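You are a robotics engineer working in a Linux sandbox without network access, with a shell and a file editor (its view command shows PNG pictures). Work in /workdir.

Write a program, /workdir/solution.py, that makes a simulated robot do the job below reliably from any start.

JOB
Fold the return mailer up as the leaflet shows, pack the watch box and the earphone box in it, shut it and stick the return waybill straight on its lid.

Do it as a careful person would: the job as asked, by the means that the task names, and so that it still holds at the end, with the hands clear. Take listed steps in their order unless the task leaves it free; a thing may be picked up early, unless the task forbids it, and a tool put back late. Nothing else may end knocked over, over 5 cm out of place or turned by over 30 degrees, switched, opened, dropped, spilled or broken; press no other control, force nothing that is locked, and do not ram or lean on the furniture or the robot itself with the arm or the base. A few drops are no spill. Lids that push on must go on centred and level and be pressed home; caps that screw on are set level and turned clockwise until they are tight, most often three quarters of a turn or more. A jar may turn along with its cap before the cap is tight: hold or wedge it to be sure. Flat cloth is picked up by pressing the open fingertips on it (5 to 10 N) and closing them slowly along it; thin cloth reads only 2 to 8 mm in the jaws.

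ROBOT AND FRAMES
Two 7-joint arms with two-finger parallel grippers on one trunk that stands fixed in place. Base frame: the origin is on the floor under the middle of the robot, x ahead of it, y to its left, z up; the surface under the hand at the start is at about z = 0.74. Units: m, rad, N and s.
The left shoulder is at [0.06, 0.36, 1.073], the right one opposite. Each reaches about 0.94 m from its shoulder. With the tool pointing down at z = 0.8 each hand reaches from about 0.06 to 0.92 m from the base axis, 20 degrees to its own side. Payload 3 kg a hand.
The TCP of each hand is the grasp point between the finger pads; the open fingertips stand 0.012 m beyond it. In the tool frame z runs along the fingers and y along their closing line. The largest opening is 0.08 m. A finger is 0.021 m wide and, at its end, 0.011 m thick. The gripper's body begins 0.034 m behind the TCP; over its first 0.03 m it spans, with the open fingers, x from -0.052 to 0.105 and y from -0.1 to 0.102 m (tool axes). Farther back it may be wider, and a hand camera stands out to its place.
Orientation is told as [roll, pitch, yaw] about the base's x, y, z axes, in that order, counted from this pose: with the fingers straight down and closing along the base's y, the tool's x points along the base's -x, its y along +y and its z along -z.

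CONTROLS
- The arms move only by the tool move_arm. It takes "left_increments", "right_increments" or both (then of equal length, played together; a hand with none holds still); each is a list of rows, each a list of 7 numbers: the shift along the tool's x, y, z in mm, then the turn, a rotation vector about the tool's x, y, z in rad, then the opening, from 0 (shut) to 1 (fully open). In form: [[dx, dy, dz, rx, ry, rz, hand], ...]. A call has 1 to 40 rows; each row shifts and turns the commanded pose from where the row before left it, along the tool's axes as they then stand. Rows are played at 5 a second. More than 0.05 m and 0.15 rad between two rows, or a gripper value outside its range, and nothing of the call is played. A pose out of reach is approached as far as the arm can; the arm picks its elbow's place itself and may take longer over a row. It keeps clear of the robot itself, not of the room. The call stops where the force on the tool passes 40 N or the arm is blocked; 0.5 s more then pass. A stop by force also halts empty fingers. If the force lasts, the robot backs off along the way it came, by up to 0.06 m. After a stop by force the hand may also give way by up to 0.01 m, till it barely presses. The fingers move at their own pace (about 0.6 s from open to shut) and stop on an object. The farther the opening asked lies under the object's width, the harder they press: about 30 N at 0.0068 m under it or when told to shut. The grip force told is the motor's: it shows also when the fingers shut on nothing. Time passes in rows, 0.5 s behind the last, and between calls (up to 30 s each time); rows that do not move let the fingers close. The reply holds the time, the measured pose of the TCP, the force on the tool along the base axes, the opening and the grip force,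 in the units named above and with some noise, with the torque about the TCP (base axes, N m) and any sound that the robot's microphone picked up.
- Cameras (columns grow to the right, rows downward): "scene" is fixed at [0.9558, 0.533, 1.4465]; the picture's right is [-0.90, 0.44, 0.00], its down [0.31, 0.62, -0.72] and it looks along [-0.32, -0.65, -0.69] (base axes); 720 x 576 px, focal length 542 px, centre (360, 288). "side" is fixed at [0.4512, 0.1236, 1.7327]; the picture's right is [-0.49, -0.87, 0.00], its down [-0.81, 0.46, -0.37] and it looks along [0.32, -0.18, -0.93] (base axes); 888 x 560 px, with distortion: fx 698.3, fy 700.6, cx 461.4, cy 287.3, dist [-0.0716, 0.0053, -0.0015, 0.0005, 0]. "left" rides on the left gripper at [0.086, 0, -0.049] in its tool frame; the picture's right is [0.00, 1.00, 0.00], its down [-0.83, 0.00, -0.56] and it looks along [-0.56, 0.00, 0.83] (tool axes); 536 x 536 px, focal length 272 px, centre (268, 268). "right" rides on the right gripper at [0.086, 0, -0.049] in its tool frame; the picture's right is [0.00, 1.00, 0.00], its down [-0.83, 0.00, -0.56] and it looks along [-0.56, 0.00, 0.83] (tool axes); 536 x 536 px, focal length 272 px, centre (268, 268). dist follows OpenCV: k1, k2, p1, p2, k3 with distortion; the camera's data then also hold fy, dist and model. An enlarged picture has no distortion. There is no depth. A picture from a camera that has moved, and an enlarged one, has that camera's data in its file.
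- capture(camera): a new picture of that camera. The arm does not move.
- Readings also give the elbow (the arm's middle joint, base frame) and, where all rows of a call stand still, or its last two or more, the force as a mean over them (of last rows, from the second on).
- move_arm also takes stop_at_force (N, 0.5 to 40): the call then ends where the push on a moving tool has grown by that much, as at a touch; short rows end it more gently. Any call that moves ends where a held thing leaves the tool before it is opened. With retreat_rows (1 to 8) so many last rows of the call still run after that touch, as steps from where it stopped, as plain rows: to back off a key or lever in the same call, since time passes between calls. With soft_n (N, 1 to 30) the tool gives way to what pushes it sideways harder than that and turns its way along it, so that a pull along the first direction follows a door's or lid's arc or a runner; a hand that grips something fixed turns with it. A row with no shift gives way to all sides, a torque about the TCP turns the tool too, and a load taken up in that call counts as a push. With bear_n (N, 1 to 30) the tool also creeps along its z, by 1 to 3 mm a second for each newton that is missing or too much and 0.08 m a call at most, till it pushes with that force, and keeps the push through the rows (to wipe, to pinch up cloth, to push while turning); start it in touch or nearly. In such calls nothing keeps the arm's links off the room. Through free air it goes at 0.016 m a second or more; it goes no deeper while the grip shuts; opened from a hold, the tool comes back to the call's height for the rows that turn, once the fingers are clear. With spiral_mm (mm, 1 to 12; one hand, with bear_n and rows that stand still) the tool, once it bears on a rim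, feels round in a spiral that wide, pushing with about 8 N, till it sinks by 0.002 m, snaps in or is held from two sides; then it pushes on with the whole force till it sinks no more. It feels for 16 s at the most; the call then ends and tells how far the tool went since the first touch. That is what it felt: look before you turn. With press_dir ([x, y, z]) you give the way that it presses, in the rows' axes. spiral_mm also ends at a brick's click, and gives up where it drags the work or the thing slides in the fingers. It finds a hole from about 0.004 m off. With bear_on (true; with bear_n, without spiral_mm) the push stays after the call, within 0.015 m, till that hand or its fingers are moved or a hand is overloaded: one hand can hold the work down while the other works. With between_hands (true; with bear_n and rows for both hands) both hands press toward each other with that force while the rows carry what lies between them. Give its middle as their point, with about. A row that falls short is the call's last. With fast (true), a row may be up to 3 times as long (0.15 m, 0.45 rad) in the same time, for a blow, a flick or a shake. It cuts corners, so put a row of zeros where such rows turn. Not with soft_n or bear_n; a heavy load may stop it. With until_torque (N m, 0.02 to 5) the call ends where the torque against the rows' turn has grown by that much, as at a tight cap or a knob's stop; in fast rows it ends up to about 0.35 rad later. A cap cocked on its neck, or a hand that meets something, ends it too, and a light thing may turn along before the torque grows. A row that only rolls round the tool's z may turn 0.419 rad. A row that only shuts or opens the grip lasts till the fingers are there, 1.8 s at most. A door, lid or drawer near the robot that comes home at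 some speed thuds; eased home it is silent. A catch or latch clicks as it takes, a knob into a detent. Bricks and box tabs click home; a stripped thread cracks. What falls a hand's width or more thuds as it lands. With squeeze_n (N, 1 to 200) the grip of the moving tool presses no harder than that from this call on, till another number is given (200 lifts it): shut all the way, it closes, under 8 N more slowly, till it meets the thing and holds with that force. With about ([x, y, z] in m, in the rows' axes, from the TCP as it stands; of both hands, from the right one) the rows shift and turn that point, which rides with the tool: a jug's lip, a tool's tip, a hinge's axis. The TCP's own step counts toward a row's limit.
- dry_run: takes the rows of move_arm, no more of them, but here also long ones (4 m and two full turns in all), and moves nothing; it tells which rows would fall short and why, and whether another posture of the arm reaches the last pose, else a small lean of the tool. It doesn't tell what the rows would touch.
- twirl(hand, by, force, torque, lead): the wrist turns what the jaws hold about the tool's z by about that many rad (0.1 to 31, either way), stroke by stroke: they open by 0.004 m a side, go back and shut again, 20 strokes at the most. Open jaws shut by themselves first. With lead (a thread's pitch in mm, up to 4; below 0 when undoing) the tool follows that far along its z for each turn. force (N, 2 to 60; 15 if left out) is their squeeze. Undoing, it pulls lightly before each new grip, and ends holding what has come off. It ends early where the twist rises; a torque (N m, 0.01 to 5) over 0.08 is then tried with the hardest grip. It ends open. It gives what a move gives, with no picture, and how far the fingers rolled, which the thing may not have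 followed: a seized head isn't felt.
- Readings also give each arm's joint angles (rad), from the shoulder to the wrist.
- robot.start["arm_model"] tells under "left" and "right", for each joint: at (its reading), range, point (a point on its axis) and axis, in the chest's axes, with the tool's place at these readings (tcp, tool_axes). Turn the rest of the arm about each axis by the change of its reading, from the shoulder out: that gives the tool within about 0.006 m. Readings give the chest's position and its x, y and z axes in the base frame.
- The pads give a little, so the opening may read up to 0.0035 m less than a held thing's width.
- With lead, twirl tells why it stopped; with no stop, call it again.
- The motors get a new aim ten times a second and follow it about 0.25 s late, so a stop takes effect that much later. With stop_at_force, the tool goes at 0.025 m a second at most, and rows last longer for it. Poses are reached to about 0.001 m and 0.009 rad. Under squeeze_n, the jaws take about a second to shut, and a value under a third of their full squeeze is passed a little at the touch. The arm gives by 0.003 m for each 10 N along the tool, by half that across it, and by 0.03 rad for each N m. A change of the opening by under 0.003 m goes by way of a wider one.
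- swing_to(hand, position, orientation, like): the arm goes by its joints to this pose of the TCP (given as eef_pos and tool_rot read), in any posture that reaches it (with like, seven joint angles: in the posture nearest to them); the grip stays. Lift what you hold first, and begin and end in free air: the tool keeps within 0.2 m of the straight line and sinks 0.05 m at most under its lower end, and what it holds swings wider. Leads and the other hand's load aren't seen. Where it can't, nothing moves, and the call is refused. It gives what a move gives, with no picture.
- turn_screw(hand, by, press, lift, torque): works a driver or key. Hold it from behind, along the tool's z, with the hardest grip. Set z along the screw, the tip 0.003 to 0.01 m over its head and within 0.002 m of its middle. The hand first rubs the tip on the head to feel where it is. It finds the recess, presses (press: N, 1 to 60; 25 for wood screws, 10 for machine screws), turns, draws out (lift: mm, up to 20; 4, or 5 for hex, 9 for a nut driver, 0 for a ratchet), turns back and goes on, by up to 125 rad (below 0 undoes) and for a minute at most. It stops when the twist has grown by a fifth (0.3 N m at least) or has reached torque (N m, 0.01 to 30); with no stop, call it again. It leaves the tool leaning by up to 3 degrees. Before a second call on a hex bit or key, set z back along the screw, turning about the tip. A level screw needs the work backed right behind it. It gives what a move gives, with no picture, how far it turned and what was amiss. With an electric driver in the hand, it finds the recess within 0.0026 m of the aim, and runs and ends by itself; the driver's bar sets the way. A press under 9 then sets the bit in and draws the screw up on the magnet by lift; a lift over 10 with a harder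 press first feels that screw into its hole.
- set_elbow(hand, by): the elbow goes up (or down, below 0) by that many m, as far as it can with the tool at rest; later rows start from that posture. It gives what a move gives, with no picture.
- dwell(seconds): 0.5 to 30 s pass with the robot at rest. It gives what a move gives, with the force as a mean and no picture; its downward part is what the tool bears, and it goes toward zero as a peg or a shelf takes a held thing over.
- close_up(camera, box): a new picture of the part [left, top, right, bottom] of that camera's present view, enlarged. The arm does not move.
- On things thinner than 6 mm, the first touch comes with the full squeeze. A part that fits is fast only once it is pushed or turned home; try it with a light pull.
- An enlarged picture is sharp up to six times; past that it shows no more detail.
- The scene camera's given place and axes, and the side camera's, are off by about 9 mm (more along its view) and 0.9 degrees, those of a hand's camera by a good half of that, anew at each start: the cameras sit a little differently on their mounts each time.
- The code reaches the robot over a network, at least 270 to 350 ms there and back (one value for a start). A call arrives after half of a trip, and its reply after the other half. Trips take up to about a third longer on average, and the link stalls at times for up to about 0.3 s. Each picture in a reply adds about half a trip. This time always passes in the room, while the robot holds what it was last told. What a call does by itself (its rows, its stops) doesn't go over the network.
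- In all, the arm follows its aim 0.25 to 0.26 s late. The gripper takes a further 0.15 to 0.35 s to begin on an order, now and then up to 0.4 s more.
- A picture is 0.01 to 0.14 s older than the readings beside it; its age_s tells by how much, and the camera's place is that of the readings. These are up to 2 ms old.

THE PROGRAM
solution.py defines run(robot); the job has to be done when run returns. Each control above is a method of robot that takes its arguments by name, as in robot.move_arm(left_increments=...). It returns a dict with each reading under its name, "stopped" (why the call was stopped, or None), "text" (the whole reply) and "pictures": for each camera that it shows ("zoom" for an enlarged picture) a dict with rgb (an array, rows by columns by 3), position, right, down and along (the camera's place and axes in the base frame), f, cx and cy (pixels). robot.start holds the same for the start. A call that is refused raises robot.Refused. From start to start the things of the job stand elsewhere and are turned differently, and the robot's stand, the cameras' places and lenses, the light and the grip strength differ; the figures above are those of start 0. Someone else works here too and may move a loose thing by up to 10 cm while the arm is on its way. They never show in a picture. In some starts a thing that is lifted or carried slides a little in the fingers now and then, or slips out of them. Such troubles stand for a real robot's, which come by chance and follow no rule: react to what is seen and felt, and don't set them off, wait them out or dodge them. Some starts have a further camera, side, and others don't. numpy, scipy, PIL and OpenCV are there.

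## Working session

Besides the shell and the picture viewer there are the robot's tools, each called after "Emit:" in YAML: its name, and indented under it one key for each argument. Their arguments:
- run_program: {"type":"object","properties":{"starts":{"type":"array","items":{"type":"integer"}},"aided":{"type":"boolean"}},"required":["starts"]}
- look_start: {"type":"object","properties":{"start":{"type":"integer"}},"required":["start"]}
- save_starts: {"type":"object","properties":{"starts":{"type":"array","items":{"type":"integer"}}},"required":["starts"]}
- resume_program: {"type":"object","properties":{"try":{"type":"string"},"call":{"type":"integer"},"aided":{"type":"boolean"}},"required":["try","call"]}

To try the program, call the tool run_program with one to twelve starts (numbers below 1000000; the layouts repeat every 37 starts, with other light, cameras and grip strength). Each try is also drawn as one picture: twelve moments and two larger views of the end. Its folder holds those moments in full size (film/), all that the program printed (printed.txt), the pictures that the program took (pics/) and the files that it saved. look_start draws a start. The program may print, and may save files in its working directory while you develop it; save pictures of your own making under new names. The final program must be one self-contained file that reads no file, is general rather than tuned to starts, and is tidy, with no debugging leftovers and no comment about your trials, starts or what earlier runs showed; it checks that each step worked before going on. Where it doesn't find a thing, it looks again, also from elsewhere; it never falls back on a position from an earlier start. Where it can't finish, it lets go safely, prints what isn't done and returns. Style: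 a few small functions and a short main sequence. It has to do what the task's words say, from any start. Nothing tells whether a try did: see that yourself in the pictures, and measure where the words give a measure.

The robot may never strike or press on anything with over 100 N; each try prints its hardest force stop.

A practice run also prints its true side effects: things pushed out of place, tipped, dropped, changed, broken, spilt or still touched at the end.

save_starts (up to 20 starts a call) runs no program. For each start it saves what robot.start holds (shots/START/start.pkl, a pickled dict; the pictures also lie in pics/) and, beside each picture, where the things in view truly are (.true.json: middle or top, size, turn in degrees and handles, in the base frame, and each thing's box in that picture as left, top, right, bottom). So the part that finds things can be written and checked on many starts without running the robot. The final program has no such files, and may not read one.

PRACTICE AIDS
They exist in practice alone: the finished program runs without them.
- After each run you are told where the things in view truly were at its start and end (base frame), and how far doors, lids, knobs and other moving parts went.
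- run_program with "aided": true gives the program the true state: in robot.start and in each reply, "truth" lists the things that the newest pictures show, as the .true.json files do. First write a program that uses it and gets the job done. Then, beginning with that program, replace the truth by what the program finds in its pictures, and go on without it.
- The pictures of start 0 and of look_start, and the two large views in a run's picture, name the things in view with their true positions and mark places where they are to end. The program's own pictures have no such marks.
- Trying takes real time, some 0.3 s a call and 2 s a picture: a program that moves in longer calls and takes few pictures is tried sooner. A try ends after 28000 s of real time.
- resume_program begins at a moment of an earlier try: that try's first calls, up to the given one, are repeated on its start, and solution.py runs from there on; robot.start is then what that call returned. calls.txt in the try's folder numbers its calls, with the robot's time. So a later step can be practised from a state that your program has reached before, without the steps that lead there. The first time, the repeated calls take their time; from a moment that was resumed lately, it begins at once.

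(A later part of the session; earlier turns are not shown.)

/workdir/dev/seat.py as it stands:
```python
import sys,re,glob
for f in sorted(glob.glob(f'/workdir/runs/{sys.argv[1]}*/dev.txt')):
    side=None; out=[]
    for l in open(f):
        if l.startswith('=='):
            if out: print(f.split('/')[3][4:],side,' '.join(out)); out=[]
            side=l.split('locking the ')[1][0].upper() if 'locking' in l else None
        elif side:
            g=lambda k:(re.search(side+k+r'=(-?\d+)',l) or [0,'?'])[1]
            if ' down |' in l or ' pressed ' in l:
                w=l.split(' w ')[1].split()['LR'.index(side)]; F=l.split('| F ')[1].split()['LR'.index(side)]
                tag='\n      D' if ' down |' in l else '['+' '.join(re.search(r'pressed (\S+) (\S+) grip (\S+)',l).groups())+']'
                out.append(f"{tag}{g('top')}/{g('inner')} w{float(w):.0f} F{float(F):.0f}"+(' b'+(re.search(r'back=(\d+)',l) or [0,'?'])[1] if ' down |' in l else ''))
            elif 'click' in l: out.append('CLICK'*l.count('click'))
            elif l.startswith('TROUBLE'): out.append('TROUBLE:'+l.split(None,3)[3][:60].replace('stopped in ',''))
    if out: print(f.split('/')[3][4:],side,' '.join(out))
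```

```bash
cd /workdir && for s in 15 24 71 72; do echo "#### $s"; grep -E "TROUBLE|  ! |  ~ |moved\?|at trouble|packed\?|label|end" runs/071_start$s/dev.txt | cut -c1-220; done; python3 dev/seat.py 071 | cut -c1-200
```

```text
#### 15
   ~ 158s earphone box moved [705. 181. 749. 102.] -> [722. 192. 749. 121.]
   packed? earphone box [-17.7   1.8   0. ] 1 0.0 err [-176.8  -13.8  -32.9]
   ~ 770s earphone box moved [722. 192. 749. 121.] -> [507. -48. 771. 180.]
   ~ 773s earphone box moved [507. -48. 771. 180.] -> [507. -48. 752. 180.]
   packed? earphone box [-9.8  2.4  0. ] -93 0.67 err [ 1.   8.9 -2.5]
   packed? watch box [-8.2 -7.9  0. ] 2 0.01 err [  92.8 -359.6  -36.1]
   ~ 814s earphone box moved [507. -48. 752. 180.] -> [ 508.   -7.  752. -180.]
   ~ 869s watch box moved [405. 319. 749. -52.] -> [504.  -8. 770. -89.]
   packed? watch box [-12.6  -2.2   0. ] 0 0.83 err [-0.  12.6 -1.1]
TROUBLE 1095s #428 the arm finds no way ['shut_lid:1271', 'approach:739', 'go:366', 'leap:346']
  1095s at trouble | Rwing=92 Rtop=81 Linner=96 Rinner=98 Router=90 Ltop=83 Louter=90 Lwing=103 back=88 tuck=48 | M [508.  -9.   0.] -89.0 0 | F 1.0 1.0 w 80.0 42.9
   ! 1129s #445 stopped in row 2 (right hand): the held thing left the tool; the commanded pose is now the measured one
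   label [ -2.3  -6.2 100. ] 0.029693255575978128 47 age 0
   label [ -2.4  29.5 156. ] 0.4511631546502173 61 age 0
   label [-2.6  8.5 80. ] 1.4511631546502173 10 age 0
   label [-2.6  4.5 64. ] 1.4511631546502173 2 age 0
   label [-3.4 -2.9 -2. ] 1.8937169008887338 2 age 0
   packed? waybill [-2.6 -0.8  0. ] 0 0.88 err [ 0.5 -0.7 -1.9]
  1264s end | Rwing=92 Rtop=81 Linner=97 Rinner=98 Router=90 Ltop=83 Louter=90 lid=91 Rfear=90 Lwing=103 back=91 | M [506. -11.   0.] -90.0 0 | F 1.0 1.0 w 80.0 80.1
#### 24
TROUBLE 159s #66 the arms cannot make this move ['raise_back_wall:971', 'carry:860', 'hold:849', 'approach:739', 'go:366', 'leap:347', 'move:250']
  159s at trouble | front=43 | M [540.  18.   1.] -84.0 0 | F 1.0 1.0 w 80.2 60.0
   packed? earphone box [81.6 37.9  0. ] 77 0.03 err [-151.3 -259.5  -86. ]
   ~ 843s earphone box moved [ 733.  341.  749. -106.] -> [ 510.   23.  772. -180.]
   ~ 846s earphone box moved [ 510.   23.  772. -180.] -> [ 510.   23.  752. -180.]
   packed? earphone box [-1.  6.  0.] -90 0.65 err [-0.   0.1  0.7]
   packed? watch box [5.5 9.7 0. ] -2 0.0 err [ -76.4 -339.4   86.6]
   ~ 886s earphone box moved [ 510.   23.  752. -180.] -> [ 510.   -8.  752. -180.]
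   ~ 940s watch box moved [590. 356. 749.   2.] -> [499. -13. 770. -90.]
   packed? watch box [-0.5 -7.   0. ] -1 0.71 err [-0.8  4.3 -0.5]
   ~ 1058s watch box moved [499. -13. 770. -90.] -> [504.   2. 770. -87.]
   ~ 1058s earphone box moved [ 510.   -8.  752. -180.] -> [ 516.    8.  752. -177.]
  1064s moved? mailer True true [ -4.9 -13.5  -2.1]
TROUBLE 1064s #427 the mailer has been moved ['fold_wing:1237', 'hold:849', 'approach:741']
  1064s at trouble | Linner=98 Ltop=82 Louter=90 Rinner=98 Rtop=81 Router=90 Rfear=90 Lfear=90 Rbear=90 front=88 lid=6 Rwing=103 tuck=49 | M [509.   6.   0.] -87.0 0 | F 1.0 1.0 w 80.0 60.2
   ~ 1089s watch box moved [504.   2. 770. -87.] -> [506.  63. 770. -88.]
   ~ 1089s earphone box moved [ 516.    8.  752. -177.] -> [ 519.   69.  752. -178.]
  1095s moved? mailer True true [ -2.8 -62.2   0.7]
TROUBLE 1095s #446 the mailer has been moved ['fold_wing:1237', 'hold:849', 'approach:741']
  1095s at trouble | Ltop=82 Rinner=98 Rtop=81 Router=90 Rfear=90 Lfear=90 Rbear=90 Lwing=6 front=88 back=88 Rwing=103 tuck=52 | M [512.  69.   0.] -88.0 0 | F 0.0 1.0 w 80.0 60.0
   ~ 1134s watch box moved [506.  63. 770. -88.] -> [495.  61. 771. -91.]
   ~ 1177s watch box moved [495.  61. 771. -91.] -> [509.  65. 770. -81.]
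   ! 1208s #493 stopped in row 40 (left hand): the held thing left the tool; the commanded pose is now the measured one
   label [ -0.4  -6.2 103. ] 0.5840298796934036 55 age 0
   label [  1.1  34.2 150. ] 0.4681365567677176 61 age 0
   label [ 2.2 14.2 77. ] 0.4681365567677176 2 age 0
   label [ 2.   9.2 64. ] 0.4681365567677176 2 age 0
   label [-0.4  1.7 -2. ] 2.8861426320584087 2 age 0
   packed? waybill [-0.6  4.1  0. ] 0 0.89 err [ 1.   0.4 -2.9]
  1351s end | Linner=98 Ltop=82 Louter=90 Rinner=98 Rtop=81 Router=90 Rfear=90 back=91 lid=91 Rwing=90 | M [511.  65.   0.] -90.0 0 | F 1.0 1.0 w 79.9 79.9
#### 71
   ~ 327s watch box moved [412. 250. 749. 174.] -> [ 413.  262.  749. -176.]
   packed? earphone box [ 4.8 33.9  0. ] 2 0.01 err [-142.  -121.5   10.6]
   ~ 935s earphone box moved [700. 208. 749. -99.] -> [660. 218. 749. -99.]
   ~ 985s earphone box moved [660. 218. 749. -99.] -> [473. -60. 769.  -1.]
   ~ 990s earphone box moved [473. -60. 769.  -1.] -> [473. -60. 752.   0.]
   packed? earphone box [0.9 3.2 0. ] -92 0.65 err [ 0.1 -0.7 -2.5]
   packed? watch box [ 9.5 -2.8  0. ] 4 0.0 err [  54.2 -333.2   88.5]
   ~ 1047s watch box moved [ 413.  262.  749. -176.] -> [465. -58. 770.  91.]
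   packed? watch box [-1.4 -4.5  0. ] -3 0.71 err [-1.3 -0.6 -3.8]
   ~ 1175s watch box moved [465. -58. 770.  91.] -> [466.  17. 770.  89.]
   ~ 1175s earphone box moved [473. -60. 752.   0.] -> [473.  15. 752.  -2.]
  1183s moved? mailer True true [ -1.4 -74.7   1.9]
TROUBLE 1183s #479 the mailer has been moved ['fold_wing:1237', 'hold:849', 'approach:741']
  1183s at trouble | Rwing=103 back=88 tuck=51 Rbear=90 Router=90 Rtop=82 Rinner=97 Rfear=90 front=88 | M [470.  16.   0.] -92.0 0 | F 1.0 1.0 w 79.5 60.1
   label [ -1.5  -5.8 103. ] 0.5813539393248419 55 age 0
   label [ -1.2  32.6 153. ] 0.39746498858768575 62 age 0
   label [-0.7 12.6 78. ] 0.39746498858768575 4 age 0
   label [-0.6  7.6 64. ] 0.39746498858768575 2 age 0
   label [-0.4  1.1 -2. ] 1.5721216882418219 2 age 0
   packed? waybill [0.4 2.6 0. ] 1 0.91 err [ 0.1 -0.4 -0.6]
  1458s end | Rwing=90 lid=91 back=91 tuck=88 Linner=97 Ltop=82 Lfear=90 Router=90 Louter=90 Rtop=82 Rinner=97 Rfear=90 front=88 | M [467.  15.   0.] -93.0 0 | F 1.0 1.0 w 79.7 79.8
#### 72
   ~ 60s watch box moved [520. 157. 749.  90.] -> [505. 155. 749.  70.]
   ~ 63s watch box moved [505. 155. 749.  70.] -> [497. 161. 749.  65.]
   ! 100s #39 stopped in row 5 (right hand): the force on the tool passed its limit at 51 N (the readings are from after the stop); the commanded pose is now the measured one
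TROUBLE 100s #39 stopped in row 5 (right hand): the force on the tool passed its limit at 51 N (the readings are from after the stop); the commanded pose is now the measured one ['raise_front_wall:939', 'bring_to_edge:93
  100s at trouble |  | M [ 528. -110.    1.] -99.0 0 | F 2.0 3.0 w 79.9 76.1
   ~ 239s watch box moved [497. 161. 749.  65.] -> [497. 174. 749.  64.]
   packed? earphone box [9.4 3.7 0. ] 1 0.01 err [-202.7 -229.4   77. ]
   ~ 830s earphone box moved [750. 181. 749.  14.] -> [509. -90. 770.   0.]
   ~ 834s earphone box moved [509. -90. 770.   0.] -> [509. -90. 752.   0.]
   packed? earphone box [-5.4  7.6  0. ] -89 0.68 err [2.  5.2 0.9]
   packed? watch box [-6.2 -2.1  0. ] 0 0.02 err [   9.3 -263.1   30.1]
   ~ 865s earphone box moved [509. -90. 752.   0.] -> [ 510. -118.  753.    0.]
   ~ 915s watch box moved [497. 174. 749.  64.] -> [ 500. -118.  770.   90.]
   packed? watch box [-9.6 -1.2  0. ] -1 0.79 err [-0.8  9.6 -0.1]
   ! 1135s #439 stopped in row 7 (right hand): the held thing left the tool; the commanded pose is now the measured one
   ~ 1146s watch box moved [ 500. -118.  770.   90.] -> [ 491. -114.  770.   93.]
   ~ 1146s earphone box moved [ 510. -118.  753.    0.] -> [ 501. -115.  752.    2.]
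   label [ -1.1  -6.5 101. ] -0.8739548696033239 50 age 0
   label [  0.4  32.1 153. ] 0.6882172726544837 61 age 0
   label [ 0.9 12.1 78. ] 0.6882172726544837 5 age 0
   label [ 0.8  6.1 64. ] 0.6882172726544837 2 age 0
   label [ 0.3  0.3 -2. ] 1.4695529961665272 2 age 0
   packed? waybill [-0.1  1.7  0. ] 1 0.91 err [ 0.9  0.5 -0.5]
  1274s end | Linner=98 Lfear=90 Ltop=81 Louter=90 Rtop=88 Rinner=91 Router=90 Rfear=90 Rwing=91 back=91 lid=91 tuck=88 | M [ 501. -116.    0.] -90.0 0 | F 0.0 0.0 w 79.9 79.4
start15 L 
      D89/76 w20 F4 b84 [0 31.1 31.9]72/108 w9 F3 CLICKCLICK [10 18.3 3.1]83/97 w9 F17
start15 R 
      D93/70 w20 F6 b? [0 31.7 24.5]79/90 w16 F5 [10 19.4 0.1]69/110 w16 F17 [10 19.4 0.1]69/109 w16 F19 [0 27.3 28.3]71/109 w9 F6 [10 20.7 6.9]69/110 w10 F18 [10 19.7 6.6]69/110 w10 F21 [0 27.8 31.9]
start16 L 
      D96/66 w20 F5 b86 [0 31.4 28.1]82/85 w16 F5 [10 19.7 5.3]75/96 w17 F17 [10 18.8 5.4]76/95 w17 F21 [0 28.3 44.1]74/106 w9 F7 CLICKCLICK [10 19.1 7.3]82/99 w10 F20
start16 R 
      D88/77 w19 F6 b? [0 31.4 32.9]70/110 w9 F5 CLICKCLICK [10 19.6 8.8]81/99 w9 F18
start24 L 
      D98/63 w20 F6 b86 [0 31.9 34.6]88/76 w18 F8 [10 19.6 5.1]76/94 w18 F18 [10 18.6 6.0]77/93 w18 F22 [0 27.4 41.0]71/109 w8 F6 [10 20.4 9.2]69/110 w10 F24 [10 20.0 9.5]69/110 w10 F23 [0 27.6 35.5]7
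start24 R 
      D92/71 w19 F7 b? [0 32.3 31.1]71/101 w13 F5 [10 20.8 8.3]71/103 w13 F20 [10 20.2 8.2]70/104 w13 F20 [0 26.7 28.0]69/111 w9 F3 CLICKCLICK [10 20.5 9.4]81/99 w10 F17
start28 L 
      D90/75 w20 F7 b84 [0 30.7 17.9]75/96 w14 F4 [10 19.2 5.3]74/99 w16 F17 [10 18.7 6.0]74/99 w16 F22 [0 28.5 21.1]74/106 w9 F6 CLICKCLICK [10 18.5 3.2]84/96 w10 F15
start28 R 
      D93/70 w20 F5 b? [0 30.6 18.7]87/79 w18 F6 [10 19.9 3.7]81/87 w19 F15 [10 19.4 6.2]81/87 w19 F19 [0 29.5 19.7]70/108 w10 F2 [10 20.8 10.6]69/110 w10 F23 [10 20.2 10.1]69/110 w10 F23 [0 28.7 21.6
start30 L 
      D90/74 w19 F5 b86 [0 32.2 28.0]70/110 w9 F5 CLICKCLICK [10 18.6 6.7]83/97 w10 F20
start30 R 
      D97/64 w20 F7 b? [0 32.6 31.1]85/81 w17 F7 [10 19.3 0.0]69/110 w17 F20 [10 19.1 0.1]69/110 w17 F21 [0 26.1 37.6]74/106 w9 F7 CLICKCLICK [10 20.0 10.3]81/100 w9 F18
start32 L 
      D87/79 w19 F3 b84 [0 31.0 34.8]70/110 w9 F4 CLICKCLICK [10 19.0 6.3]80/100 w9 F18
start32 R 
      D93/70 w20 F6 b? [0 31.8 34.9]71/109 w9 F8 CLICKCLICK [10 18.3 6.4]83/98 w10 F16
start36 L 
      D89/75 w20 F4 b84 [0 31.3 32.6]72/108 w9 F5 CLICKCLICK [10 19.2 6.2]80/100 w9 F18
start36 R 
      D93/70 w20 F5 b? [0 31.9 28.2]78/90 w15 F5 [10 19.0 0.3]71/104 w15 F19 [10 18.8 1.1]71/104 w15 F21 [0 27.4 34.3]70/111 w9 F7 CLICKCLICK [10 19.0 7.7]82/99 w9 F18
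start4 L 
      D93/70 w20 F5 b85 [0 32.3 19.7]85/81 w17 F5 [10 21.2 9.9]82/86 w18 F20 [10 20.1 10.4]80/88 w19 F23 [0 29.5 27.2]69/111 w9 F2 CLICKCLICK [10 20.9 11.6]80/101 w9 F19
start4 R 
      D92/71 w20 F6 b? [0 31.0 20.1]83/83 w17 F5 [10 20.4 7.4]78/92 w18 F16 [10 19.7 7.2]77/92 w18 F20 [0 27.8 26.4]75/105 w9 F6 CLICKCLICK [10 22.5 16.1]81/99 w10 F25
start43 L 
      D90/73 w20 F5 b85 [0 31.9 34.0]69/111 w8 F5 CLICKCLICK [10 20.1 12.0]81/100 w9 F18
start43 R 
      D96/66 w20 F4 b? [0 31.2 25.2]86/79 w18 F4 [10 19.9 8.7]81/87 w19 F18 [10 19.0 8.7]81/87 w19 F20 [0 27.5 34.1]70/110 w9 F7 CLICKCLICK [10 18.5 4.4]82/98 w10 F13
start71 L 
      D98/64 w21 F5 b86 [0 31.4 32.0]87/78 w18 F5 [10 19.6 4.9]78/92 w18 F18 [10 18.4 4.7]78/92 w18 F25 [0 27.8 32.8]70/110 w9 F5 CLICKCLICK [10 19.0 5.8]82/99 w10 F19
start71 R 
      D97/64 w20 F6 b? [0 32.0 28.3]85/81 w17 F5 [10 20.2 6.5]78/91 w18 F17 [10 19.0 7.2]78/91 w18 F19 [0 27.6 36.1]72/108 w9 F7 CLICKCLICK [10 19.3 6.1]82/98 w9 F17
start72 L 
      D88/77 w19 F5 b84 [0 31.5 20.7]69/111 w9 F5 CLICKCLICK [10 18.4 3.0]81/98 w10 F16
start72 R 
      D95/67 w20 F6 b? [0 31.1 21.5]88/77 w18 F5 [10 19.2 6.2]83/84 w20 F17 [10 18.8 6.5]83/84 w20 F23 [0 29.2 20.2]70/109 w10 F2 [10 19.4 3.7]70/109 w11 F20 [10 18.9 4.8]70/109 w11 F24 [0 28.5 20.8]7
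start8 L 
      D96/66 w20 F5 b86 [0 31.8 25.7]85/81 w17 F5 [10 19.5 3.5]76/94 w17 F18 [10 18.8 3.3]76/94 w17 F19 [0 28.3 37.7]70/110 w9 F7 CLICKCLICK [10 18.8 7.6]81/99 w10 F17
start8 R 
      D88/78 w19 F5 b? [0 30.9 29.6]73/107 w9 F4 CLICKCLICK [10 18.9 7.4]81/99 w9 F18
```

```bash
cd /workdir && ls runs/071_start72 runs/071_start72/film; cat dev/log.py; cat dev/d.py | head -60
```

```text
runs/071_start72:
calls.txt
dev.pkl
dev.txt
film
film.png
pics
printed.txt
solution.py

runs/071_start72/film:
00_0s.png
01_108s.png
02_321s.png
03_533s.png
04_685s.png
05_838s.png
06_939s.png
07_1039s.png
08_1121s.png
09_1194s.png
10_1251s.png
11_1276s.png
import sys,pickle,glob,numpy as np
np.set_printoptions(precision=2,suppress=True,linewidth=220)
def load(run): return pickle.load(open(glob.glob(f'/workdir/runs/{run}/dev.pkl')[0],'rb'))
if __name__=='__main__':
    d=load(sys.argv[1]); a,b=int(sys.argv[2]),int(sys.argv[3])
    for n,t,r in d['log']:
        if a<=n<=b:
            print(n,f'{t:.0f}s',r['stopped'] or '',r.get('sound',''))
            for s in('left','right'): print('    ',s[0],np.round(np.array(r[s+'_eef_pos'])*1000-[0,0,740]),np.round(np.degrees(r[s+'_tool_rot'])),'q',np.array(r[s+'_joint angles']),'F',np.array(r[s+'_contact_force']),'elbow',np.array(r[s+'_elbow']))
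import sys; sys.path.insert(0,'/workdir/dev')
from dry import *
S.Eyes.share=lambda *a:0
def one(n): return dry(n,first=int(sys.argv[1]),last=int(sys.argv[2]),verbose=int(sys.argv[3]))
from multiprocessing import Pool
for r in Pool(2).imap(one,[int(a) for a in sys.argv[4:]] or range(37)): print(r,flush=True)
```

```bash
cd /workdir && grep -n -A22 "folding the right wing" runs/071_start71/dev.txt | cut -c1-230; python3 dev/log.py 071_start71 466 482 | cut -c1-200
```

```text
60:== 1111s #450 folding the right wing [469.5 -58.2 -90.2] 285.0 338.89574061978294
61-  1152s see mailer  err [ 1.2  1.1 -0.6] Rwing=100/103 cpu 1.1
62-== 1152s #459 folding the left wing [469.2 -57.9 -90.6] 285.0 338.89574061978294
63-   ~ 1175s watch box moved [465. -58. 770.  91.] -> [466.  17. 770.  89.]
64-   ~ 1175s earphone box moved [473. -60. 752.   0.] -> [473.  15. 752.  -2.]
65-  1183s moved? mailer True true [ -1.4 -74.7   1.9]
66-TROUBLE 1183s #479 the mailer has been moved ['fold_wing:1237', 'hold:849', 'approach:741']
67-  1183s at trouble | Rwing=103 back=88 tuck=51 Rbear=90 Router=90 Rtop=82 Rinner=97 Rfear=90 front=88 | M [470.  16.   0.] -92.0 0 | F 1.0 1.0 w 79.5 60.1
68-  1262s see mailer  err [0.5 0.6 0.9] Lwing=100/102 cpu 1.2
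69-== 1262s #513 shutting the lid [470.5  16.6 -91.1] 285.0 338.89574061978294
70-  1301s bent | Rwing=90 lid=10 back=89 tuck=102 Linner=97 Lwing=101 Ltop=82 Lbear=90 Rtop=82 Rinner=97 front=88 | M [470.  16.   0.] -92.0 0 | F 5.0 0.0 w 58.0 80.2
71-  1307s entered | Rwing=90 lid=67 back=91 tuck=114 Linner=97 Lwing=101 Ltop=82 Lfear=90 Rtop=82 Rinner=97 front=88 | M [470.  16.   0.] -91.0 0 | F 4.0 1.0 w 44.3 80.2
72-  1320s see mailer  err [-0.3  0.4 -0. ] lid=90/91 tuck=88/88 cpu 2.6
73-== 1320s #537 laying the waybill on the lid [462.7  16.4 -91. ] 285.0 338.89574061978294
74-  1354s pinched | Linner=97 Ltop=82 Lfear=90 Router=90 Louter=90 Rtop=82 Rinner=97 Rfear=90 | M [463.  16.   0.] -91.0 0 | F 0.0 9.0 w 79.7 0.3
75-   label [ -1.5  -5.8 103. ] 0.5813539393248419 55 age 0
76-   held [ 0.1 -0.4  0.8] 0.95 true [ 1.9 -0.1 -2.9] 150.0 116
77-   label [ -1.2  32.6 153. ] 0.39746498858768575 62 age 0
78-  1406s pinned | Rwing=90 lid=91 back=91 tuck=89 Ltop=82 Router=90 Louter=90 Rtop=82 Rinner=97 Rfear=90 front=88 | M [463.  16.   0.] -91.0 0 | F 11.0 1.0 w 79.7 0.3
79-   label [-0.7 12.6 78. ] 0.39746498858768575 4 age 0
80-  1419s laid | Rwing=90 lid=91 back=91 tuck=89 Ltop=82 Router=90 Rtop=82 Rinner=97 Rfear=90 front=88 | M [467.  15.   0.] -93.0 0 | F 1.0 0.0 w 79.7 24.1
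81-   label [-0.6  7.6 64. ] 0.39746498858768575 2 age 0
82-== 1419s #589 pressing the waybill on [462.3  15.6 -91.4] 285.0 338.89574061978294
470 1175s  
     l [520. 263. 269.] [  0. -12. -90.] q [-0.08 -0.17  0.23  2.44  0.33  0.86 -1.64] F [0.1 0.  0. ] elbow [0.09 0.34 1.4 ]
     r [361. -82.  94.] [ -1. -12.  90.] q [ 0.08  0.14  0.68  2.76  0.42  0.12 -1.24] F [ 0.5 -0.1  0.1] elbow [ 0.16 -0.3   1.38]
471 1177s  
     l [519. 263. 269.] [  0. -12. -90.] q [-0.08 -0.17  0.23  2.44  0.33  0.86 -1.64] F [0.1 0.4 0.1] elbow [0.09 0.34 1.4 ]
     r [363. -81.  97.] [ -1. -12.  90.] q [-0.16  0.17  0.87  2.77  0.19  0.12 -1.06] F [ 0.6 -0.3 -0.1] elbow [ 0.18 -0.32  1.37]
472 1178s  
     l [519. 264. 269.] [  0. -12. -90.] q [-0.08 -0.17  0.23  2.44  0.33  0.86 -1.64] F [ 0.1 -0.4 -0.4] elbow [0.09 0.34 1.4 ]
     r [362. -80.  97.] [ -1. -12.  90.] q [-0.37  0.22  0.99  2.77 -0.2   0.12 -0.78] F [0.  0.2 0.3] elbow [ 0.19 -0.34  1.37]
473 1180s  
     l [519. 264. 269.] [  0. -12. -90.] q [-0.08 -0.17  0.23  2.44  0.33  0.86 -1.64] F [-0.3 -0.1  0.4] elbow [0.09 0.34 1.4 ]
     r [362. -80.  97.] [ -1. -12.  90.] q [-0.51  0.29  1.05  2.75 -0.56  0.15 -0.51] F [ 0.3  0.1 -0.3] elbow [ 0.21 -0.36  1.36]
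474 1182s  
     l [519. 263. 269.] [  0. -12. -90.] q [-0.08 -0.17  0.23  2.44  0.33  0.86 -1.64] F [-1.1 -0.9  0.6] elbow [0.09 0.34 1.4 ]
     r [363. -80.  97.] [ -1. -12.  90.] q [-0.64  0.4   1.12  2.71 -0.87  0.23 -0.28] F [-0.2 -0.3  0.1] elbow [ 0.23 -0.39  1.35]
475 1183s  
     l [519. 263. 269.] [  0. -12. -90.] q [-0.08 -0.17  0.23  2.44  0.33  0.86 -1.64] F [ 0.7  0.1 -0.5] elbow [0.09 0.34 1.4 ]
     r [363. -81.  97.] [ -1. -12.  90.] q [-0.79  0.61  1.23  2.66 -1.2   0.41 -0.07] F [-0.6 -0.3 -0.7] elbow [ 0.26 -0.45  1.32]
480 1190s  
     l [519. 264. 269.] [  0. -12. -90.] q [-0.08 -0.17  0.23  2.44  0.33  0.86 -1.64] F [0.7 0.1 0.6] elbow [0.09 0.34 1.4 ]
     r [ 391. -148.  196.] [ -1. -12.  90.] q [-1.44  0.81  1.8   2.74 -0.95  0.76 -0.41] F [-0.3  0.3 -0.5] elbow [ 0.17 -0.56  1.3 ]
481 1191s  
     l [519. 264. 269.] [  0. -12. -90.] q [-0.08 -0.17  0.23  2.44  0.33  0.86 -1.64] F [ 0.1 -0.3  0.7] elbow [0.09 0.34 1.4 ]
     r [ 390. -147.  195.] [ -1. -12.  90.] q [-1.36  1.08  1.73  2.71 -1.17  0.98 -0.27] F [ 0.1 -0.7  0.3] elbow [ 0.19 -0.61  1.24]
482 1193s  
     l [519. 263. 269.] [  0. -12. -90.] q [-0.08 -0.17  0.23  2.44  0.33  0.86 -1.64] F [-0.3  0.8 -0.4] elbow [0.09 0.34 1.4 ]
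     r [ 390. -147.  195.] [ -1. -12.  90.] q [-1.31  1.38  1.71  2.69 -1.33  1.25 -0.19] F [1.  0.3 0. ] elbow [ 0.22 -0.64  1.15]
```

```bash
cd /workdir && grep -n -A22 "folding the right wing" runs/071_start24/dev.txt | cut -c1-230; python3 dev/log.py 071_start24 416 448 | cut -c1-200
```

```text
64:== 992s #399 folding the right wing [504.7  -6.7 -89.3] 434.0 437.8671148813529
65-  1035s see mailer  err [-0.6 -0.3  0.5] Rwing=101/103 cpu 2.1
66-== 1035s #408 folding the left wing [504.4  -7.3 -89.5] 434.0 437.8671148813529
67-   ~ 1058s watch box moved [499. -13. 770. -90.] -> [504.   2. 770. -87.]
68-   ~ 1058s earphone box moved [ 510.   -8.  752. -180.] -> [ 516.    8.  752. -177.]
69-  1064s moved? mailer True true [ -4.9 -13.5  -2.1]
70-TROUBLE 1064s #427 the mailer has been moved ['fold_wing:1237', 'hold:849', 'approach:741']
71-  1064s at trouble | Linner=98 Ltop=82 Louter=90 Rinner=98 Rtop=81 Router=90 Rfear=90 Lfear=90 Rbear=90 front=88 lid=6 Rwing=103 tuck=49 | M [509.   6.   0.] -87.0 0 | F 1.0 1.0 w 80.0 60.2
72-   ~ 1089s watch box moved [504.   2. 770. -87.] -> [506.  63. 770. -88.]
73-   ~ 1089s earphone box moved [ 516.    8.  752. -177.] -> [ 519.   69.  752. -178.]
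74-  1095s moved? mailer True true [ -2.8 -62.2   0.7]
75-TROUBLE 1095s #446 the mailer has been moved ['fold_wing:1237', 'hold:849', 'approach:741']
76-  1095s at trouble | Ltop=82 Rinner=98 Rtop=81 Router=90 Rfear=90 Lfear=90 Rbear=90 Lwing=6 front=88 back=88 Rwing=103 tuck=52 | M [512.  69.   0.] -88.0 0 | F 0.0 1.0 w 80.0 60.0
77-   ~ 1134s watch box moved [506.  63. 770. -88.] -> [495.  61. 771. -91.]
78-  1171s see mailer  err [-0.4  0.4  0.8] Lwing=103/101 Rwing=99/90 cpu 1.2
79-== 1171s #479 shutting the lid [511.6  69.4 -87.2] 434.0 437.8671148813529
80-   ~ 1177s watch box moved [495.  61. 771. -91.] -> [509.  65. 770. -81.]
81-   ! 1208s #493 stopped in row 40 (left hand): the held thing left the tool; the commanded pose is now the measured one
82-  1209s bent | Linner=98 Ltop=82 Rinner=98 Rtop=81 Lbear=90 Lwing=101 front=88 back=87 lid=13 Rwing=90 tuck=115 | M [506.  69.   0.] -88.0 0 | F 6.0 0.0 w 44.3 79.6
83-  1215s entered | Linner=98 Ltop=82 Rinner=98 Rtop=81 Lfear=90 Lwing=101 front=88 back=91 lid=68 Rwing=90 tuck=112 | M [512.  68.   0.] -87.0 0 | F 3.0 0.0 w 44.6 79.6
84-  1229s see mailer  err [-0.4  0.7 -0.4] lid=90/91 tuck=88/88 cpu 3.5
85-== 1229s #503 laying the waybill on the lid [503.6  67.7 -87.4] 434.0 437.8671148813529
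86-  1252s pinched | Ltop=82 Louter=90 Rinner=98 Rtop=81 Router=90 Rwing=90 | M [504.  67.   0.] -87.0 0 | F 0.0 5.0 w 79.9 0.5
419 1058s  
     l [545. 312. 269.] [  0. -12. -90.] q [-0.22 -0.1   0.26  2.37  0.3   0.89 -1.73] F [ 0.4 -0.2  0. ] elbow [0.11 0.35 1.4 ]
     r [396. -30.  98.] [ -1. -12.  91.] q [ 0.33  0.24  0.44  2.59  0.25  0.19 -1.09] F [-0.3 -0.2  0.5] elbow [ 0.19 -0.28  1.36]
420 1059s  
     l [545. 312. 268.] [  0. -12. -90.] q [-0.22 -0.1   0.26  2.37  0.3   0.89 -1.73] F [ 0.3 -0.3 -0.4] elbow [0.11 0.35 1.4 ]
     r [395. -32.  96.] [ -1. -12.  91.] q [ 0.08  0.27  0.62  2.6  -0.04  0.18 -0.87] F [ 0.4 -0.6  0.3] elbow [ 0.21 -0.3   1.36]
421 1061s  
     l [545. 311. 268.] [  0. -12. -90.] q [-0.22 -0.1   0.26  2.37  0.3   0.89 -1.73] F [-0.3 -0.6  0.2] elbow [0.11 0.35 1.4 ]
     r [395. -31.  97.] [ -1. -12.  91.] q [-0.12  0.32  0.77  2.58 -0.33  0.2  -0.65] F [ 0.2 -0.8  0.1] elbow [ 0.22 -0.32  1.35]
422 1062s  
     l [545. 312. 268.] [  0. -12. -90.] q [-0.22 -0.1   0.26  2.37  0.3   0.89 -1.73] F [-0.5 -0.5 -0.2] elbow [0.11 0.35 1.4 ]
     r [395. -31.  96.] [ -1. -12.  91.] q [-0.31  0.42  0.92  2.55 -0.66  0.26 -0.41] F [0.9 0.2 0.6] elbow [ 0.25 -0.35  1.34]
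423 1064s  
     l [545. 312. 268.] [  0. -12. -90.] q [-0.22 -0.1   0.26  2.37  0.3   0.89 -1.73] F [-0.3 -0.4 -0.4] elbow [0.11 0.35 1.4 ]
     r [394. -31.  96.] [ -1. -12.  91.] q [-0.49  0.56  1.06  2.51 -0.98  0.38 -0.19] F [0.8 0.  0.1] elbow [ 0.27 -0.4   1.32]
428 1070s  
     l [545. 312. 268.] [  0. -12. -90.] q [-0.22 -0.1   0.26  2.37  0.3   0.89 -1.73] F [ 0.3  0.4 -0.1] elbow [0.11 0.35 1.4 ]
     r [401. -98. 193.] [ -1. -12.  91.] q [-1.24  0.62  1.74  2.65 -0.79  0.63 -0.44] F [ 0.4 -0.4 -0.7] elbow [ 0.19 -0.5   1.34]
429 1072s  
     l [545. 312. 268.] [  0. -12. -90.] q [-0.22 -0.1   0.26  2.37  0.3   0.89 -1.73] F [-0.8  0.2  0.1] elbow [0.11 0.35 1.4 ]
     r [403. -98. 194.] [ -1. -12.  91.] q [-1.18  0.87  1.68  2.61 -1.05  0.82 -0.27] F [0.1 0.1 0.7] elbow [ 0.23 -0.55  1.28]
430 1073s  
     l [545. 312. 268.] [  0. -12. -90.] q [-0.22 -0.1   0.26  2.37  0.3   0.89 -1.73] F [ 1.   0.7 -0.2] elbow [0.11 0.35 1.4 ]
     r [403. -98. 195.] [ -1. -12.  91.] q [-1.14  1.17  1.67  2.59 -1.25  1.07 -0.17] F [ 0.9  0.  -1.1] elbow [ 0.25 -0.59  1.2 ]
431 1076s  
     l [545. 312. 268.] [  0. -12. -90.] q [-0.22 -0.1   0.26  2.37  0.3   0.89 -1.73] F [-0.6  0.  -0.1] elbow [0.11 0.35 1.4 ]
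     r [ 541. -329.  271.] [ -0. -12.  90.] q [-1.52  1.31  1.8   2.29 -1.08  1.41 -0.78] F [-0.1 -0.5  0.4] elbow [ 0.15 -0.65  1.18]
432 1077s  
     l [545. 312. 268.] [  0. -12. -90.] q [-0.22 -0.1   0.26  2.37  0.3   0.89 -1.73] F [-0.9  0.4 -0.1] elbow [0.11 0.35 1.4 ]
     r [ 544. -328.  270.] [ -0. -12.  90.] q [-1.59  0.97  1.75  2.31 -0.83  1.16 -0.93] F [-0.7  0.3  1.2] elbow [ 0.14 -0.61  1.26]
433 1082s  
     l [545. 312. 268.] [  0. -12. -90.] q [-0.22 -0.1   0.26  2.37  0.3   0.89 -1.73] F [ 0.1 -0.5 -0.3] elbow [0.11 0.35 1.4 ]
     r [ 544. -328.  270.] [ -0. -12.  90.] q [ 0.14 -0.11 -0.13  2.37  0.25  0.89 -1.72] F [-1.   0.9  0. ] elbow [ 0.11 -0.36  1.4 ]
438 1089s  
     l [545. 312. 268.] [  0. -12. -90.] q [-0.22 -0.1   0.26  2.37  0.3   0.89 -1.73] F [ 0.1  0.7 -0.9] elbow [0.11 0.35 1.4 ]
     r [401. -20.  96.] [ -1. -12.  93.] q [ 0.56  0.25  0.24  2.54  0.4   0.22 -1.22] F [-1.1 -0.1  1. ] elbow [ 0.18 -0.27  1.36]
439 1091s  
     l [545. 312. 268.] [  0. -12. -90.] q [-0.22 -0.1   0.26  2.37  0.3   0.89 -1.73] F [ 0.1  0.3 -0.3] elbow [0.11 0.35 1.4 ]
     r [400. -20.  97.] [ -1. -12.  93.] q [ 0.28  0.27  0.47  2.55  0.13  0.21 -1.02] F [-0.4  0.   0.1] elbow [ 0.2  -0.28  1.36]
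440 1092s  
     l [545. 312. 268.] [  0. -12. -90.] q [-0.22 -0.1   0.26  2.37  0.3   0.89 -1.73] F [-0.2  0.4 -0.1] elbow [0.11 0.35 1.4 ]
     r [400. -20.  96.] [ -1. -12.  93.] q [ 0.03  0.32  0.67  2.55 -0.15  0.21 -0.81] F [0.6 0.6 0.3] elbow [ 0.22 -0.3   1.35]
441 1094s  
     l [545. 312. 268.] [  0. -12. -90.] q [-0.22 -0.1   0.26  2.37  0.3   0.89 -1.73] F [0.  0.7 0.2] elbow [0.11 0.35 1.4 ]
     r [401. -21.  96.] [ -1. -12.  93.] q [-0.17  0.38  0.82  2.53 -0.46  0.24 -0.58] F [0.2 0.3 0.3] elbow [ 0.24 -0.33  1.35]
442 1095s  
     l [545. 311. 268.] [  0. -12. -90.] q [-0.22 -0.1   0.26  2.37  0.3   0.89 -1.73] F [-0.2 -0.1 -0.1] elbow [0.11 0.35 1.4 ]
     r [400. -21.  96.] [ -1. -12.  93.] q [-0.36  0.49  0.96  2.5  -0.77  0.31 -0.36] F [ 0.3 -0.4 -0.1] elbow [ 0.26 -0.36  1.33]
447 1101s  
     l [545. 312. 268.] [  0. -12. -90.] q [-0.22 -0.1   0.26  2.37  0.3   0.89 -1.73] F [-0.5  0.2  0. ] elbow [0.11 0.35 1.4 ]
     r [411. -88. 195.] [ -1. -12.  93.] q [-1.22  0.51  1.74  2.62 -0.62  0.58 -0.58] F [-0.1  0.   0. ] elbow [ 0.18 -0.47  1.36]
448 1103s  
     l [545. 312. 268.] [  0. -12. -90.] q [-0.22 -0.11  0.26  2.37  0.3   0.89 -1.73] F [ 0.3 -0.6  0.2] elbow [0.11 0.35 1.4 ]
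     r [410. -88. 195.] [ -1. -12.  93.] q [-1.15  0.74  1.67  2.59 -0.91  0.73 -0.38] F [-0.2 -0.4 -0.8] elbow [ 0.22 -0.52  1.31]
```

```bash
cd /workdir && sed -n 1,22p runs/071_start72/dev.txt | cut -c1-330; python3 dev/log.py 071_start72 26 42 | cut -c1-200; cat shots/35/pics/*scene.true.json | head -c 3000
```

```text
== 0s #0 finding the things
== 12s #10 raising the front wall [ 607.3  -70.7 -122.7] 434.0 242.30299586306865
   slide -1 [(17, (35, 1, 1)), (15, (35, 1, 1))]
   ~ 60s watch box moved [520. 157. 749.  90.] -> [505. 155. 749.  70.]
   ~ 63s watch box moved [505. 155. 749.  70.] -> [497. 161. 749.  65.]
   slide 1 [(15, (35, 1, 1)), (15, (35, 1, 1))]
   ! 100s #39 stopped in row 5 (right hand): the force on the tool passed its limit at 51 N (the readings are from after the stop); the commanded pose is now the measured one
TROUBLE 100s #39 stopped in row 5 (right hand): the force on the tool passed its limit at 51 N (the readings are from after the stop); the commanded pose is now the measured one ['raise_front_wall:939', 'bring_to_edge:933', 'slide_blank:922', 'move:251', 'play:273']
  100s at trouble |  | M [ 528. -110.    1.] -99.0 0 | F 2.0 3.0 w 79.9 76.1
   slide 1 [(15, (35, 1, 1)), (15, (35, 1, 1))]
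  213s see mailer  err [-0.6  0.4  0.5] front=40/42 cpu 1.7
== 213s #88 creasing the back wall [ 529.4 -137.6  -92.5] 434.0 242.30299586306865
   ~ 239s watch box moved [497. 161. 749.  65.] -> [497. 174. 749.  64.]
  250s pinned | front=78 | M [ 526. -130.    1.] -90.0 1 | F 1.0 19.0 w 3.0 0.0
  274s see mailer  err [-1.1  0.3  0.2] back=29/30 cpu 1.1
== 274s #112 raising the back wall [ 524.9 -129.7  -89.8] 434.0 242.30299586306865
  274s see earphone box  err [0.8 2.5 1.3]  cpu 0.7
  294s see mailer  err [-0.6  0.2  0. ] front=68/68 cpu 1.2
  320s flat | Rbear=-10 Lbear=-10 front=68 back=142 | M [543. -97.   0.] -94.0 0 | F 15.0 18.0 w 79.7 0.0
  340s see mailer  err [-0.6 -0.4  0.1] back=83/84 lid=5/1 cpu 2.0
== 340s #136 folding the left ears [541.4 -97.4 -93.9] 434.0 242.30299586306865
  387s hooked | Rbear=-6 front=88 back=83 | M [ 556. -101.    2.] -90.0 1 | F 1.0 1.0 w 71.8 2.8
28 84s  
     l [656.  14.  61.] [-5.  0. 26.] q [ 0.27  0.79  0.27  1.68 -0.23  0.64  1.09] F [-0.5  0.2 -0.2] elbow [0.32 0.26 1.24]
     r [ 395. -237.   63.] [ 5. -0. 26.] q [ 0.32  0.14  0.07  2.82  0.41  0.2  -0.46] F [-0.6  0.5  0.3] elbow [ 0.17 -0.32  1.38]
29 86s  
     l [656.  14.  60.] [-5.  0. 26.] q [ 0.27  0.79  0.27  1.68 -0.23  0.63  1.08] F [ 0.  -0.6  0.1] elbow [0.32 0.26 1.24]
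     r [ 396. -235.   60.] [ 5. -0. 26.] q [ 0.02  0.15  0.33  2.83  0.21  0.18 -0.3 ] F [-0.7  0.7 -0.3] elbow [ 0.18 -0.33  1.37]
30 88s  
     l [656.  15.  60.] [-5.  0. 26.] q [ 0.27  0.79  0.27  1.68 -0.23  0.63  1.08] F [-1.   0.6 -0.5] elbow [0.32 0.26 1.24]
     r [ 396. -234.   61.] [ 5.  0. 26.] q [-0.26  0.17  0.55  2.83 -0.04  0.18 -0.13] F [ 0.3 -0.4  0.1] elbow [ 0.19 -0.35  1.37]
31 89s  
     l [656.  15.  60.] [-5.  0. 26.] q [ 0.27  0.79  0.27  1.68 -0.23  0.63  1.08] F [0.6 0.5 0.1] elbow [0.32 0.26 1.24]
     r [ 395. -234.   61.] [ 5.  0. 26.] q [-0.49  0.21  0.72  2.82 -0.28  0.19  0.05] F [-0.3  0.   0.1] elbow [ 0.2  -0.37  1.37]
32 91s  
     l [656.  15.  60.] [-5.  0. 26.] q [ 0.27  0.79  0.27  1.68 -0.23  0.63  1.08] F [ 0.1 -0.1  0.1] elbow [0.32 0.26 1.24]
     r [ 395. -235.   61.] [ 5. -0. 26.] q [-0.74  0.28  0.88  2.8  -0.61  0.23  0.28] F [-0.5 -1.   0.5] elbow [ 0.21 -0.41  1.36]
33 92s  
     l [656.  15.  60.] [-5.  0. 26.] q [ 0.27  0.79  0.27  1.68 -0.23  0.63  1.08] F [-0.1 -0.3  0.3] elbow [0.32 0.26 1.24]
     r [ 396. -234.   61.] [ 5. -0. 25.] q [-0.94  0.4   1.03  2.76 -0.93  0.33  0.51] F [ 0.1 -0.8  0.1] elbow [ 0.21 -0.45  1.35]
38 98s  
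     l [646.   9.  17.] [-5.  0. 26.] q [ 0.31  0.86  0.24  1.68 -0.24  0.56  1.11] F [ 0.1 -0.2 -0.2] elbow [0.33 0.25 1.22]
     r [ 405. -229.   16.] [ 5. -0. 25.] q [-0.65  0.54  0.71  2.64 -1.17  0.28  0.7 ] F [-1.2  0.5 -0.9] elbow [ 0.26 -0.45  1.31]
39 100s stopped in row 5 (right hand): the force on the tool passed its limit at 51 N (the readings are from after the stop); the commanded pose is now the measured one 
     l [655.   4.  16.] [-5.  0. 27.] q [ 0.32  0.89  0.23  1.62 -0.23  0.59  1.12] F [-1.5 -0.7  1. ] elbow [0.34 0.25 1.21]
     r [ 406. -233.   17.] [ 6.  1. 25.] q [-0.69  0.55  0.74  2.65 -1.1   0.31  0.63] F [-2.2 -1.4 -1.1] elbow [ 0.26 -0.45  1.31]
40 103s  
     l [663.  61. 117.] [-5.  0. 27.] q [ 0.2   0.64  0.27  1.78 -0.17  0.69  1.01] F [ 0.   0.8 -0.3] elbow [0.3  0.29 1.28]
     r [ 407. -234.   16.] [ 6.  1. 26.] q [-0.69  0.54  0.73  2.64 -1.11  0.31  0.63] F [-5.   0.2  3.6] elbow [ 0.26 -0.46  1.31]
41 108s  
     l [663.  61. 117.] [-5.  0. 27.] q [ 0.21  0.64  0.27  1.77 -0.17  0.69  1.01] F [ 0.9  1.  -1.1] elbow [0.3  0.29 1.28]
     r [ 421. -290.  116.] [ 6.  1. 26.] q [-1.56  0.42  1.55  2.76 -0.69  0.55  0.17] F [-0.3  0.2  0. ] elbow [ 0.15 -0.49  1.36]
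42 110s  
     l [663.  60. 117.] [-5.  0. 27.] q [ 0.21  0.64  0.27  1.78 -0.17  0.69  1.01] F [-0.3 -0.4  1.2] elbow [0.3  0.29 1.28]
     r [ 421. -290.  116.] [ 6.  1. 25.] q [-1.56  0.64  1.51  2.72 -0.95  0.7   0.36] F [-0.2  0.3 -0.2] elbow [ 0.15 -0.55  1.32]
{"time_s": 0.0, "things": [{"name": "return mailer", "centre": [0.608, -0.071, 0.741], "size": [0.206, 0.123, 0.003], "yaw": -123.0, "tilt": 0, "foot_top_z": [0.74, 0.743], "box": [278, 295, 404, 387]}, {"name": "watch box", "centre": [0.52, 0.157, 0.749], "size": [0.125, 0.05, 0.019], "yaw": 90.0, "tilt": 0, "foot_top_z": [0.74, 0.759], "box": [245, 244, 285, 291]}, {"name": "return mailer inside", "top": [0.611, -0.073, 0.743], "size": [0.162, 0.096], "yaw": -123.0}, {"name": "earphone box", "centre": [0.75, 0.181, 0.749], "size": [0.085, 0.052, 0.018], "yaw": 14.0, "tilt": 0, "foot_top_z": [0.74, 0.758], "box": [362, 230, 416, 260]}, {"name": "return waybill", "centre": [0.726, -0.466, 0.815], "size": [0.06, 0.102, 0.0], "yaw": -113.0, "tilt": 0, "foot_top_z": [0.814, 0.816], "box": [501, 453, 612, 509]}, {"name": "return mailer left inner wall", "centre": [0.718, 0.101, 0.741], "handles": [[0.73, 0.121, 0.741]], "moves": "turns", "axis": [0.84, -0.54, 0.0], "pivot": [0.701, 0.075, 0.741], "now": 0.0, "shut_open": [90.0, 0.0], "box": [346, 258, 420, 285]}, {"name": "return mailer right inner wall", "centre": [0.498, -0.243, 0.741], "handles": [[0.485, -0.262, 0.741]], "moves": "turns", "axis": [-0.84, 0.54, 0.0], "pivot": [0.514, -0.217, 0.741], "now": 0.0, "shut_open": [90.0, 0.0], "box": [239, 401, 344, 454]}, {"name": "return mailer right wall top", "centre": [0.516, -0.214, 0.741], "moves": "turns", "axis": [-0.84, 0.54, 0.0], "pivot": [0.518, -0.211, 0.741], "now": 0.0, "shut_open": [90.0, 0.0], "box":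 [259, 398, 345, 420]}, {"name": "return mailer left front ear", "centre": [0.599, 0.086, 0.741], "handles": [[0.614, 0.102, 0.741]], "moves": "turns", "axis": [0.84, -0.54, 0.0], "pivot": [0.582, 0.064, 0.741], "now": -0.0, "shut_open": [90.0, 0.0], "box": [295, 274, 339, 295]}, {"name": "return mailer right outer wall", "centre": [0.535, -0.185, 0.741], "moves": "turns", "axis": [-0.84, 0.54, 0.0], "pivot": [0.552, -0.158, 0.741], "now": 0.0, "shut_open": [90.0, 0.0], "box": [257, 369, 363, 418]}, {"name": "return mailer left wall top", "centre": [0.699, 0.072, 0.741], "moves": "turns", "axis": [0.84, -0.54, 0.0], "pivot": [0.697, 0.069, 0.741], "now": 0.0, "shut_open": [90.0, 0.0], "box": [345, 275, 413, 287]}, {"name": "return mailer right front ear", "centre": [0.462, -0.129, 0.741], "handles": [[0.453, -0.149, 0.741]], "moves": "turns", "axis": [-0.84, 0.54, 0.0], "pivot": [0.475, -0.104, 0.741], "now": -0.0, "shut_open": [90.0, 0.0], "box": [230, 359, 277, 393]}, {"name": "return mailer right back ear", "centre": [0.616, -0.228, 0.741], "handles": [[0.601, -0.244, 0.741]], "moves": "turns", "axis": [-0.84, 0.54, 0.0], "pivot": [0.633, -0.205, 0.741], "now": 0.0, "shut_open": [90.0, 0.0], "box": [354, 385, 408, 421]}, {"name": "return mailer left outer wall", "centre": [0.68, 0.043, 0.741], "moves": "turns", "axis": [0.84, -0.54, 0.0], "pivot": [0.663, 0.016, 0.741], "now": 0.0, "shut_open": [90.0, 0.0], "box": [330, 276, 414, 307]}, {
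```

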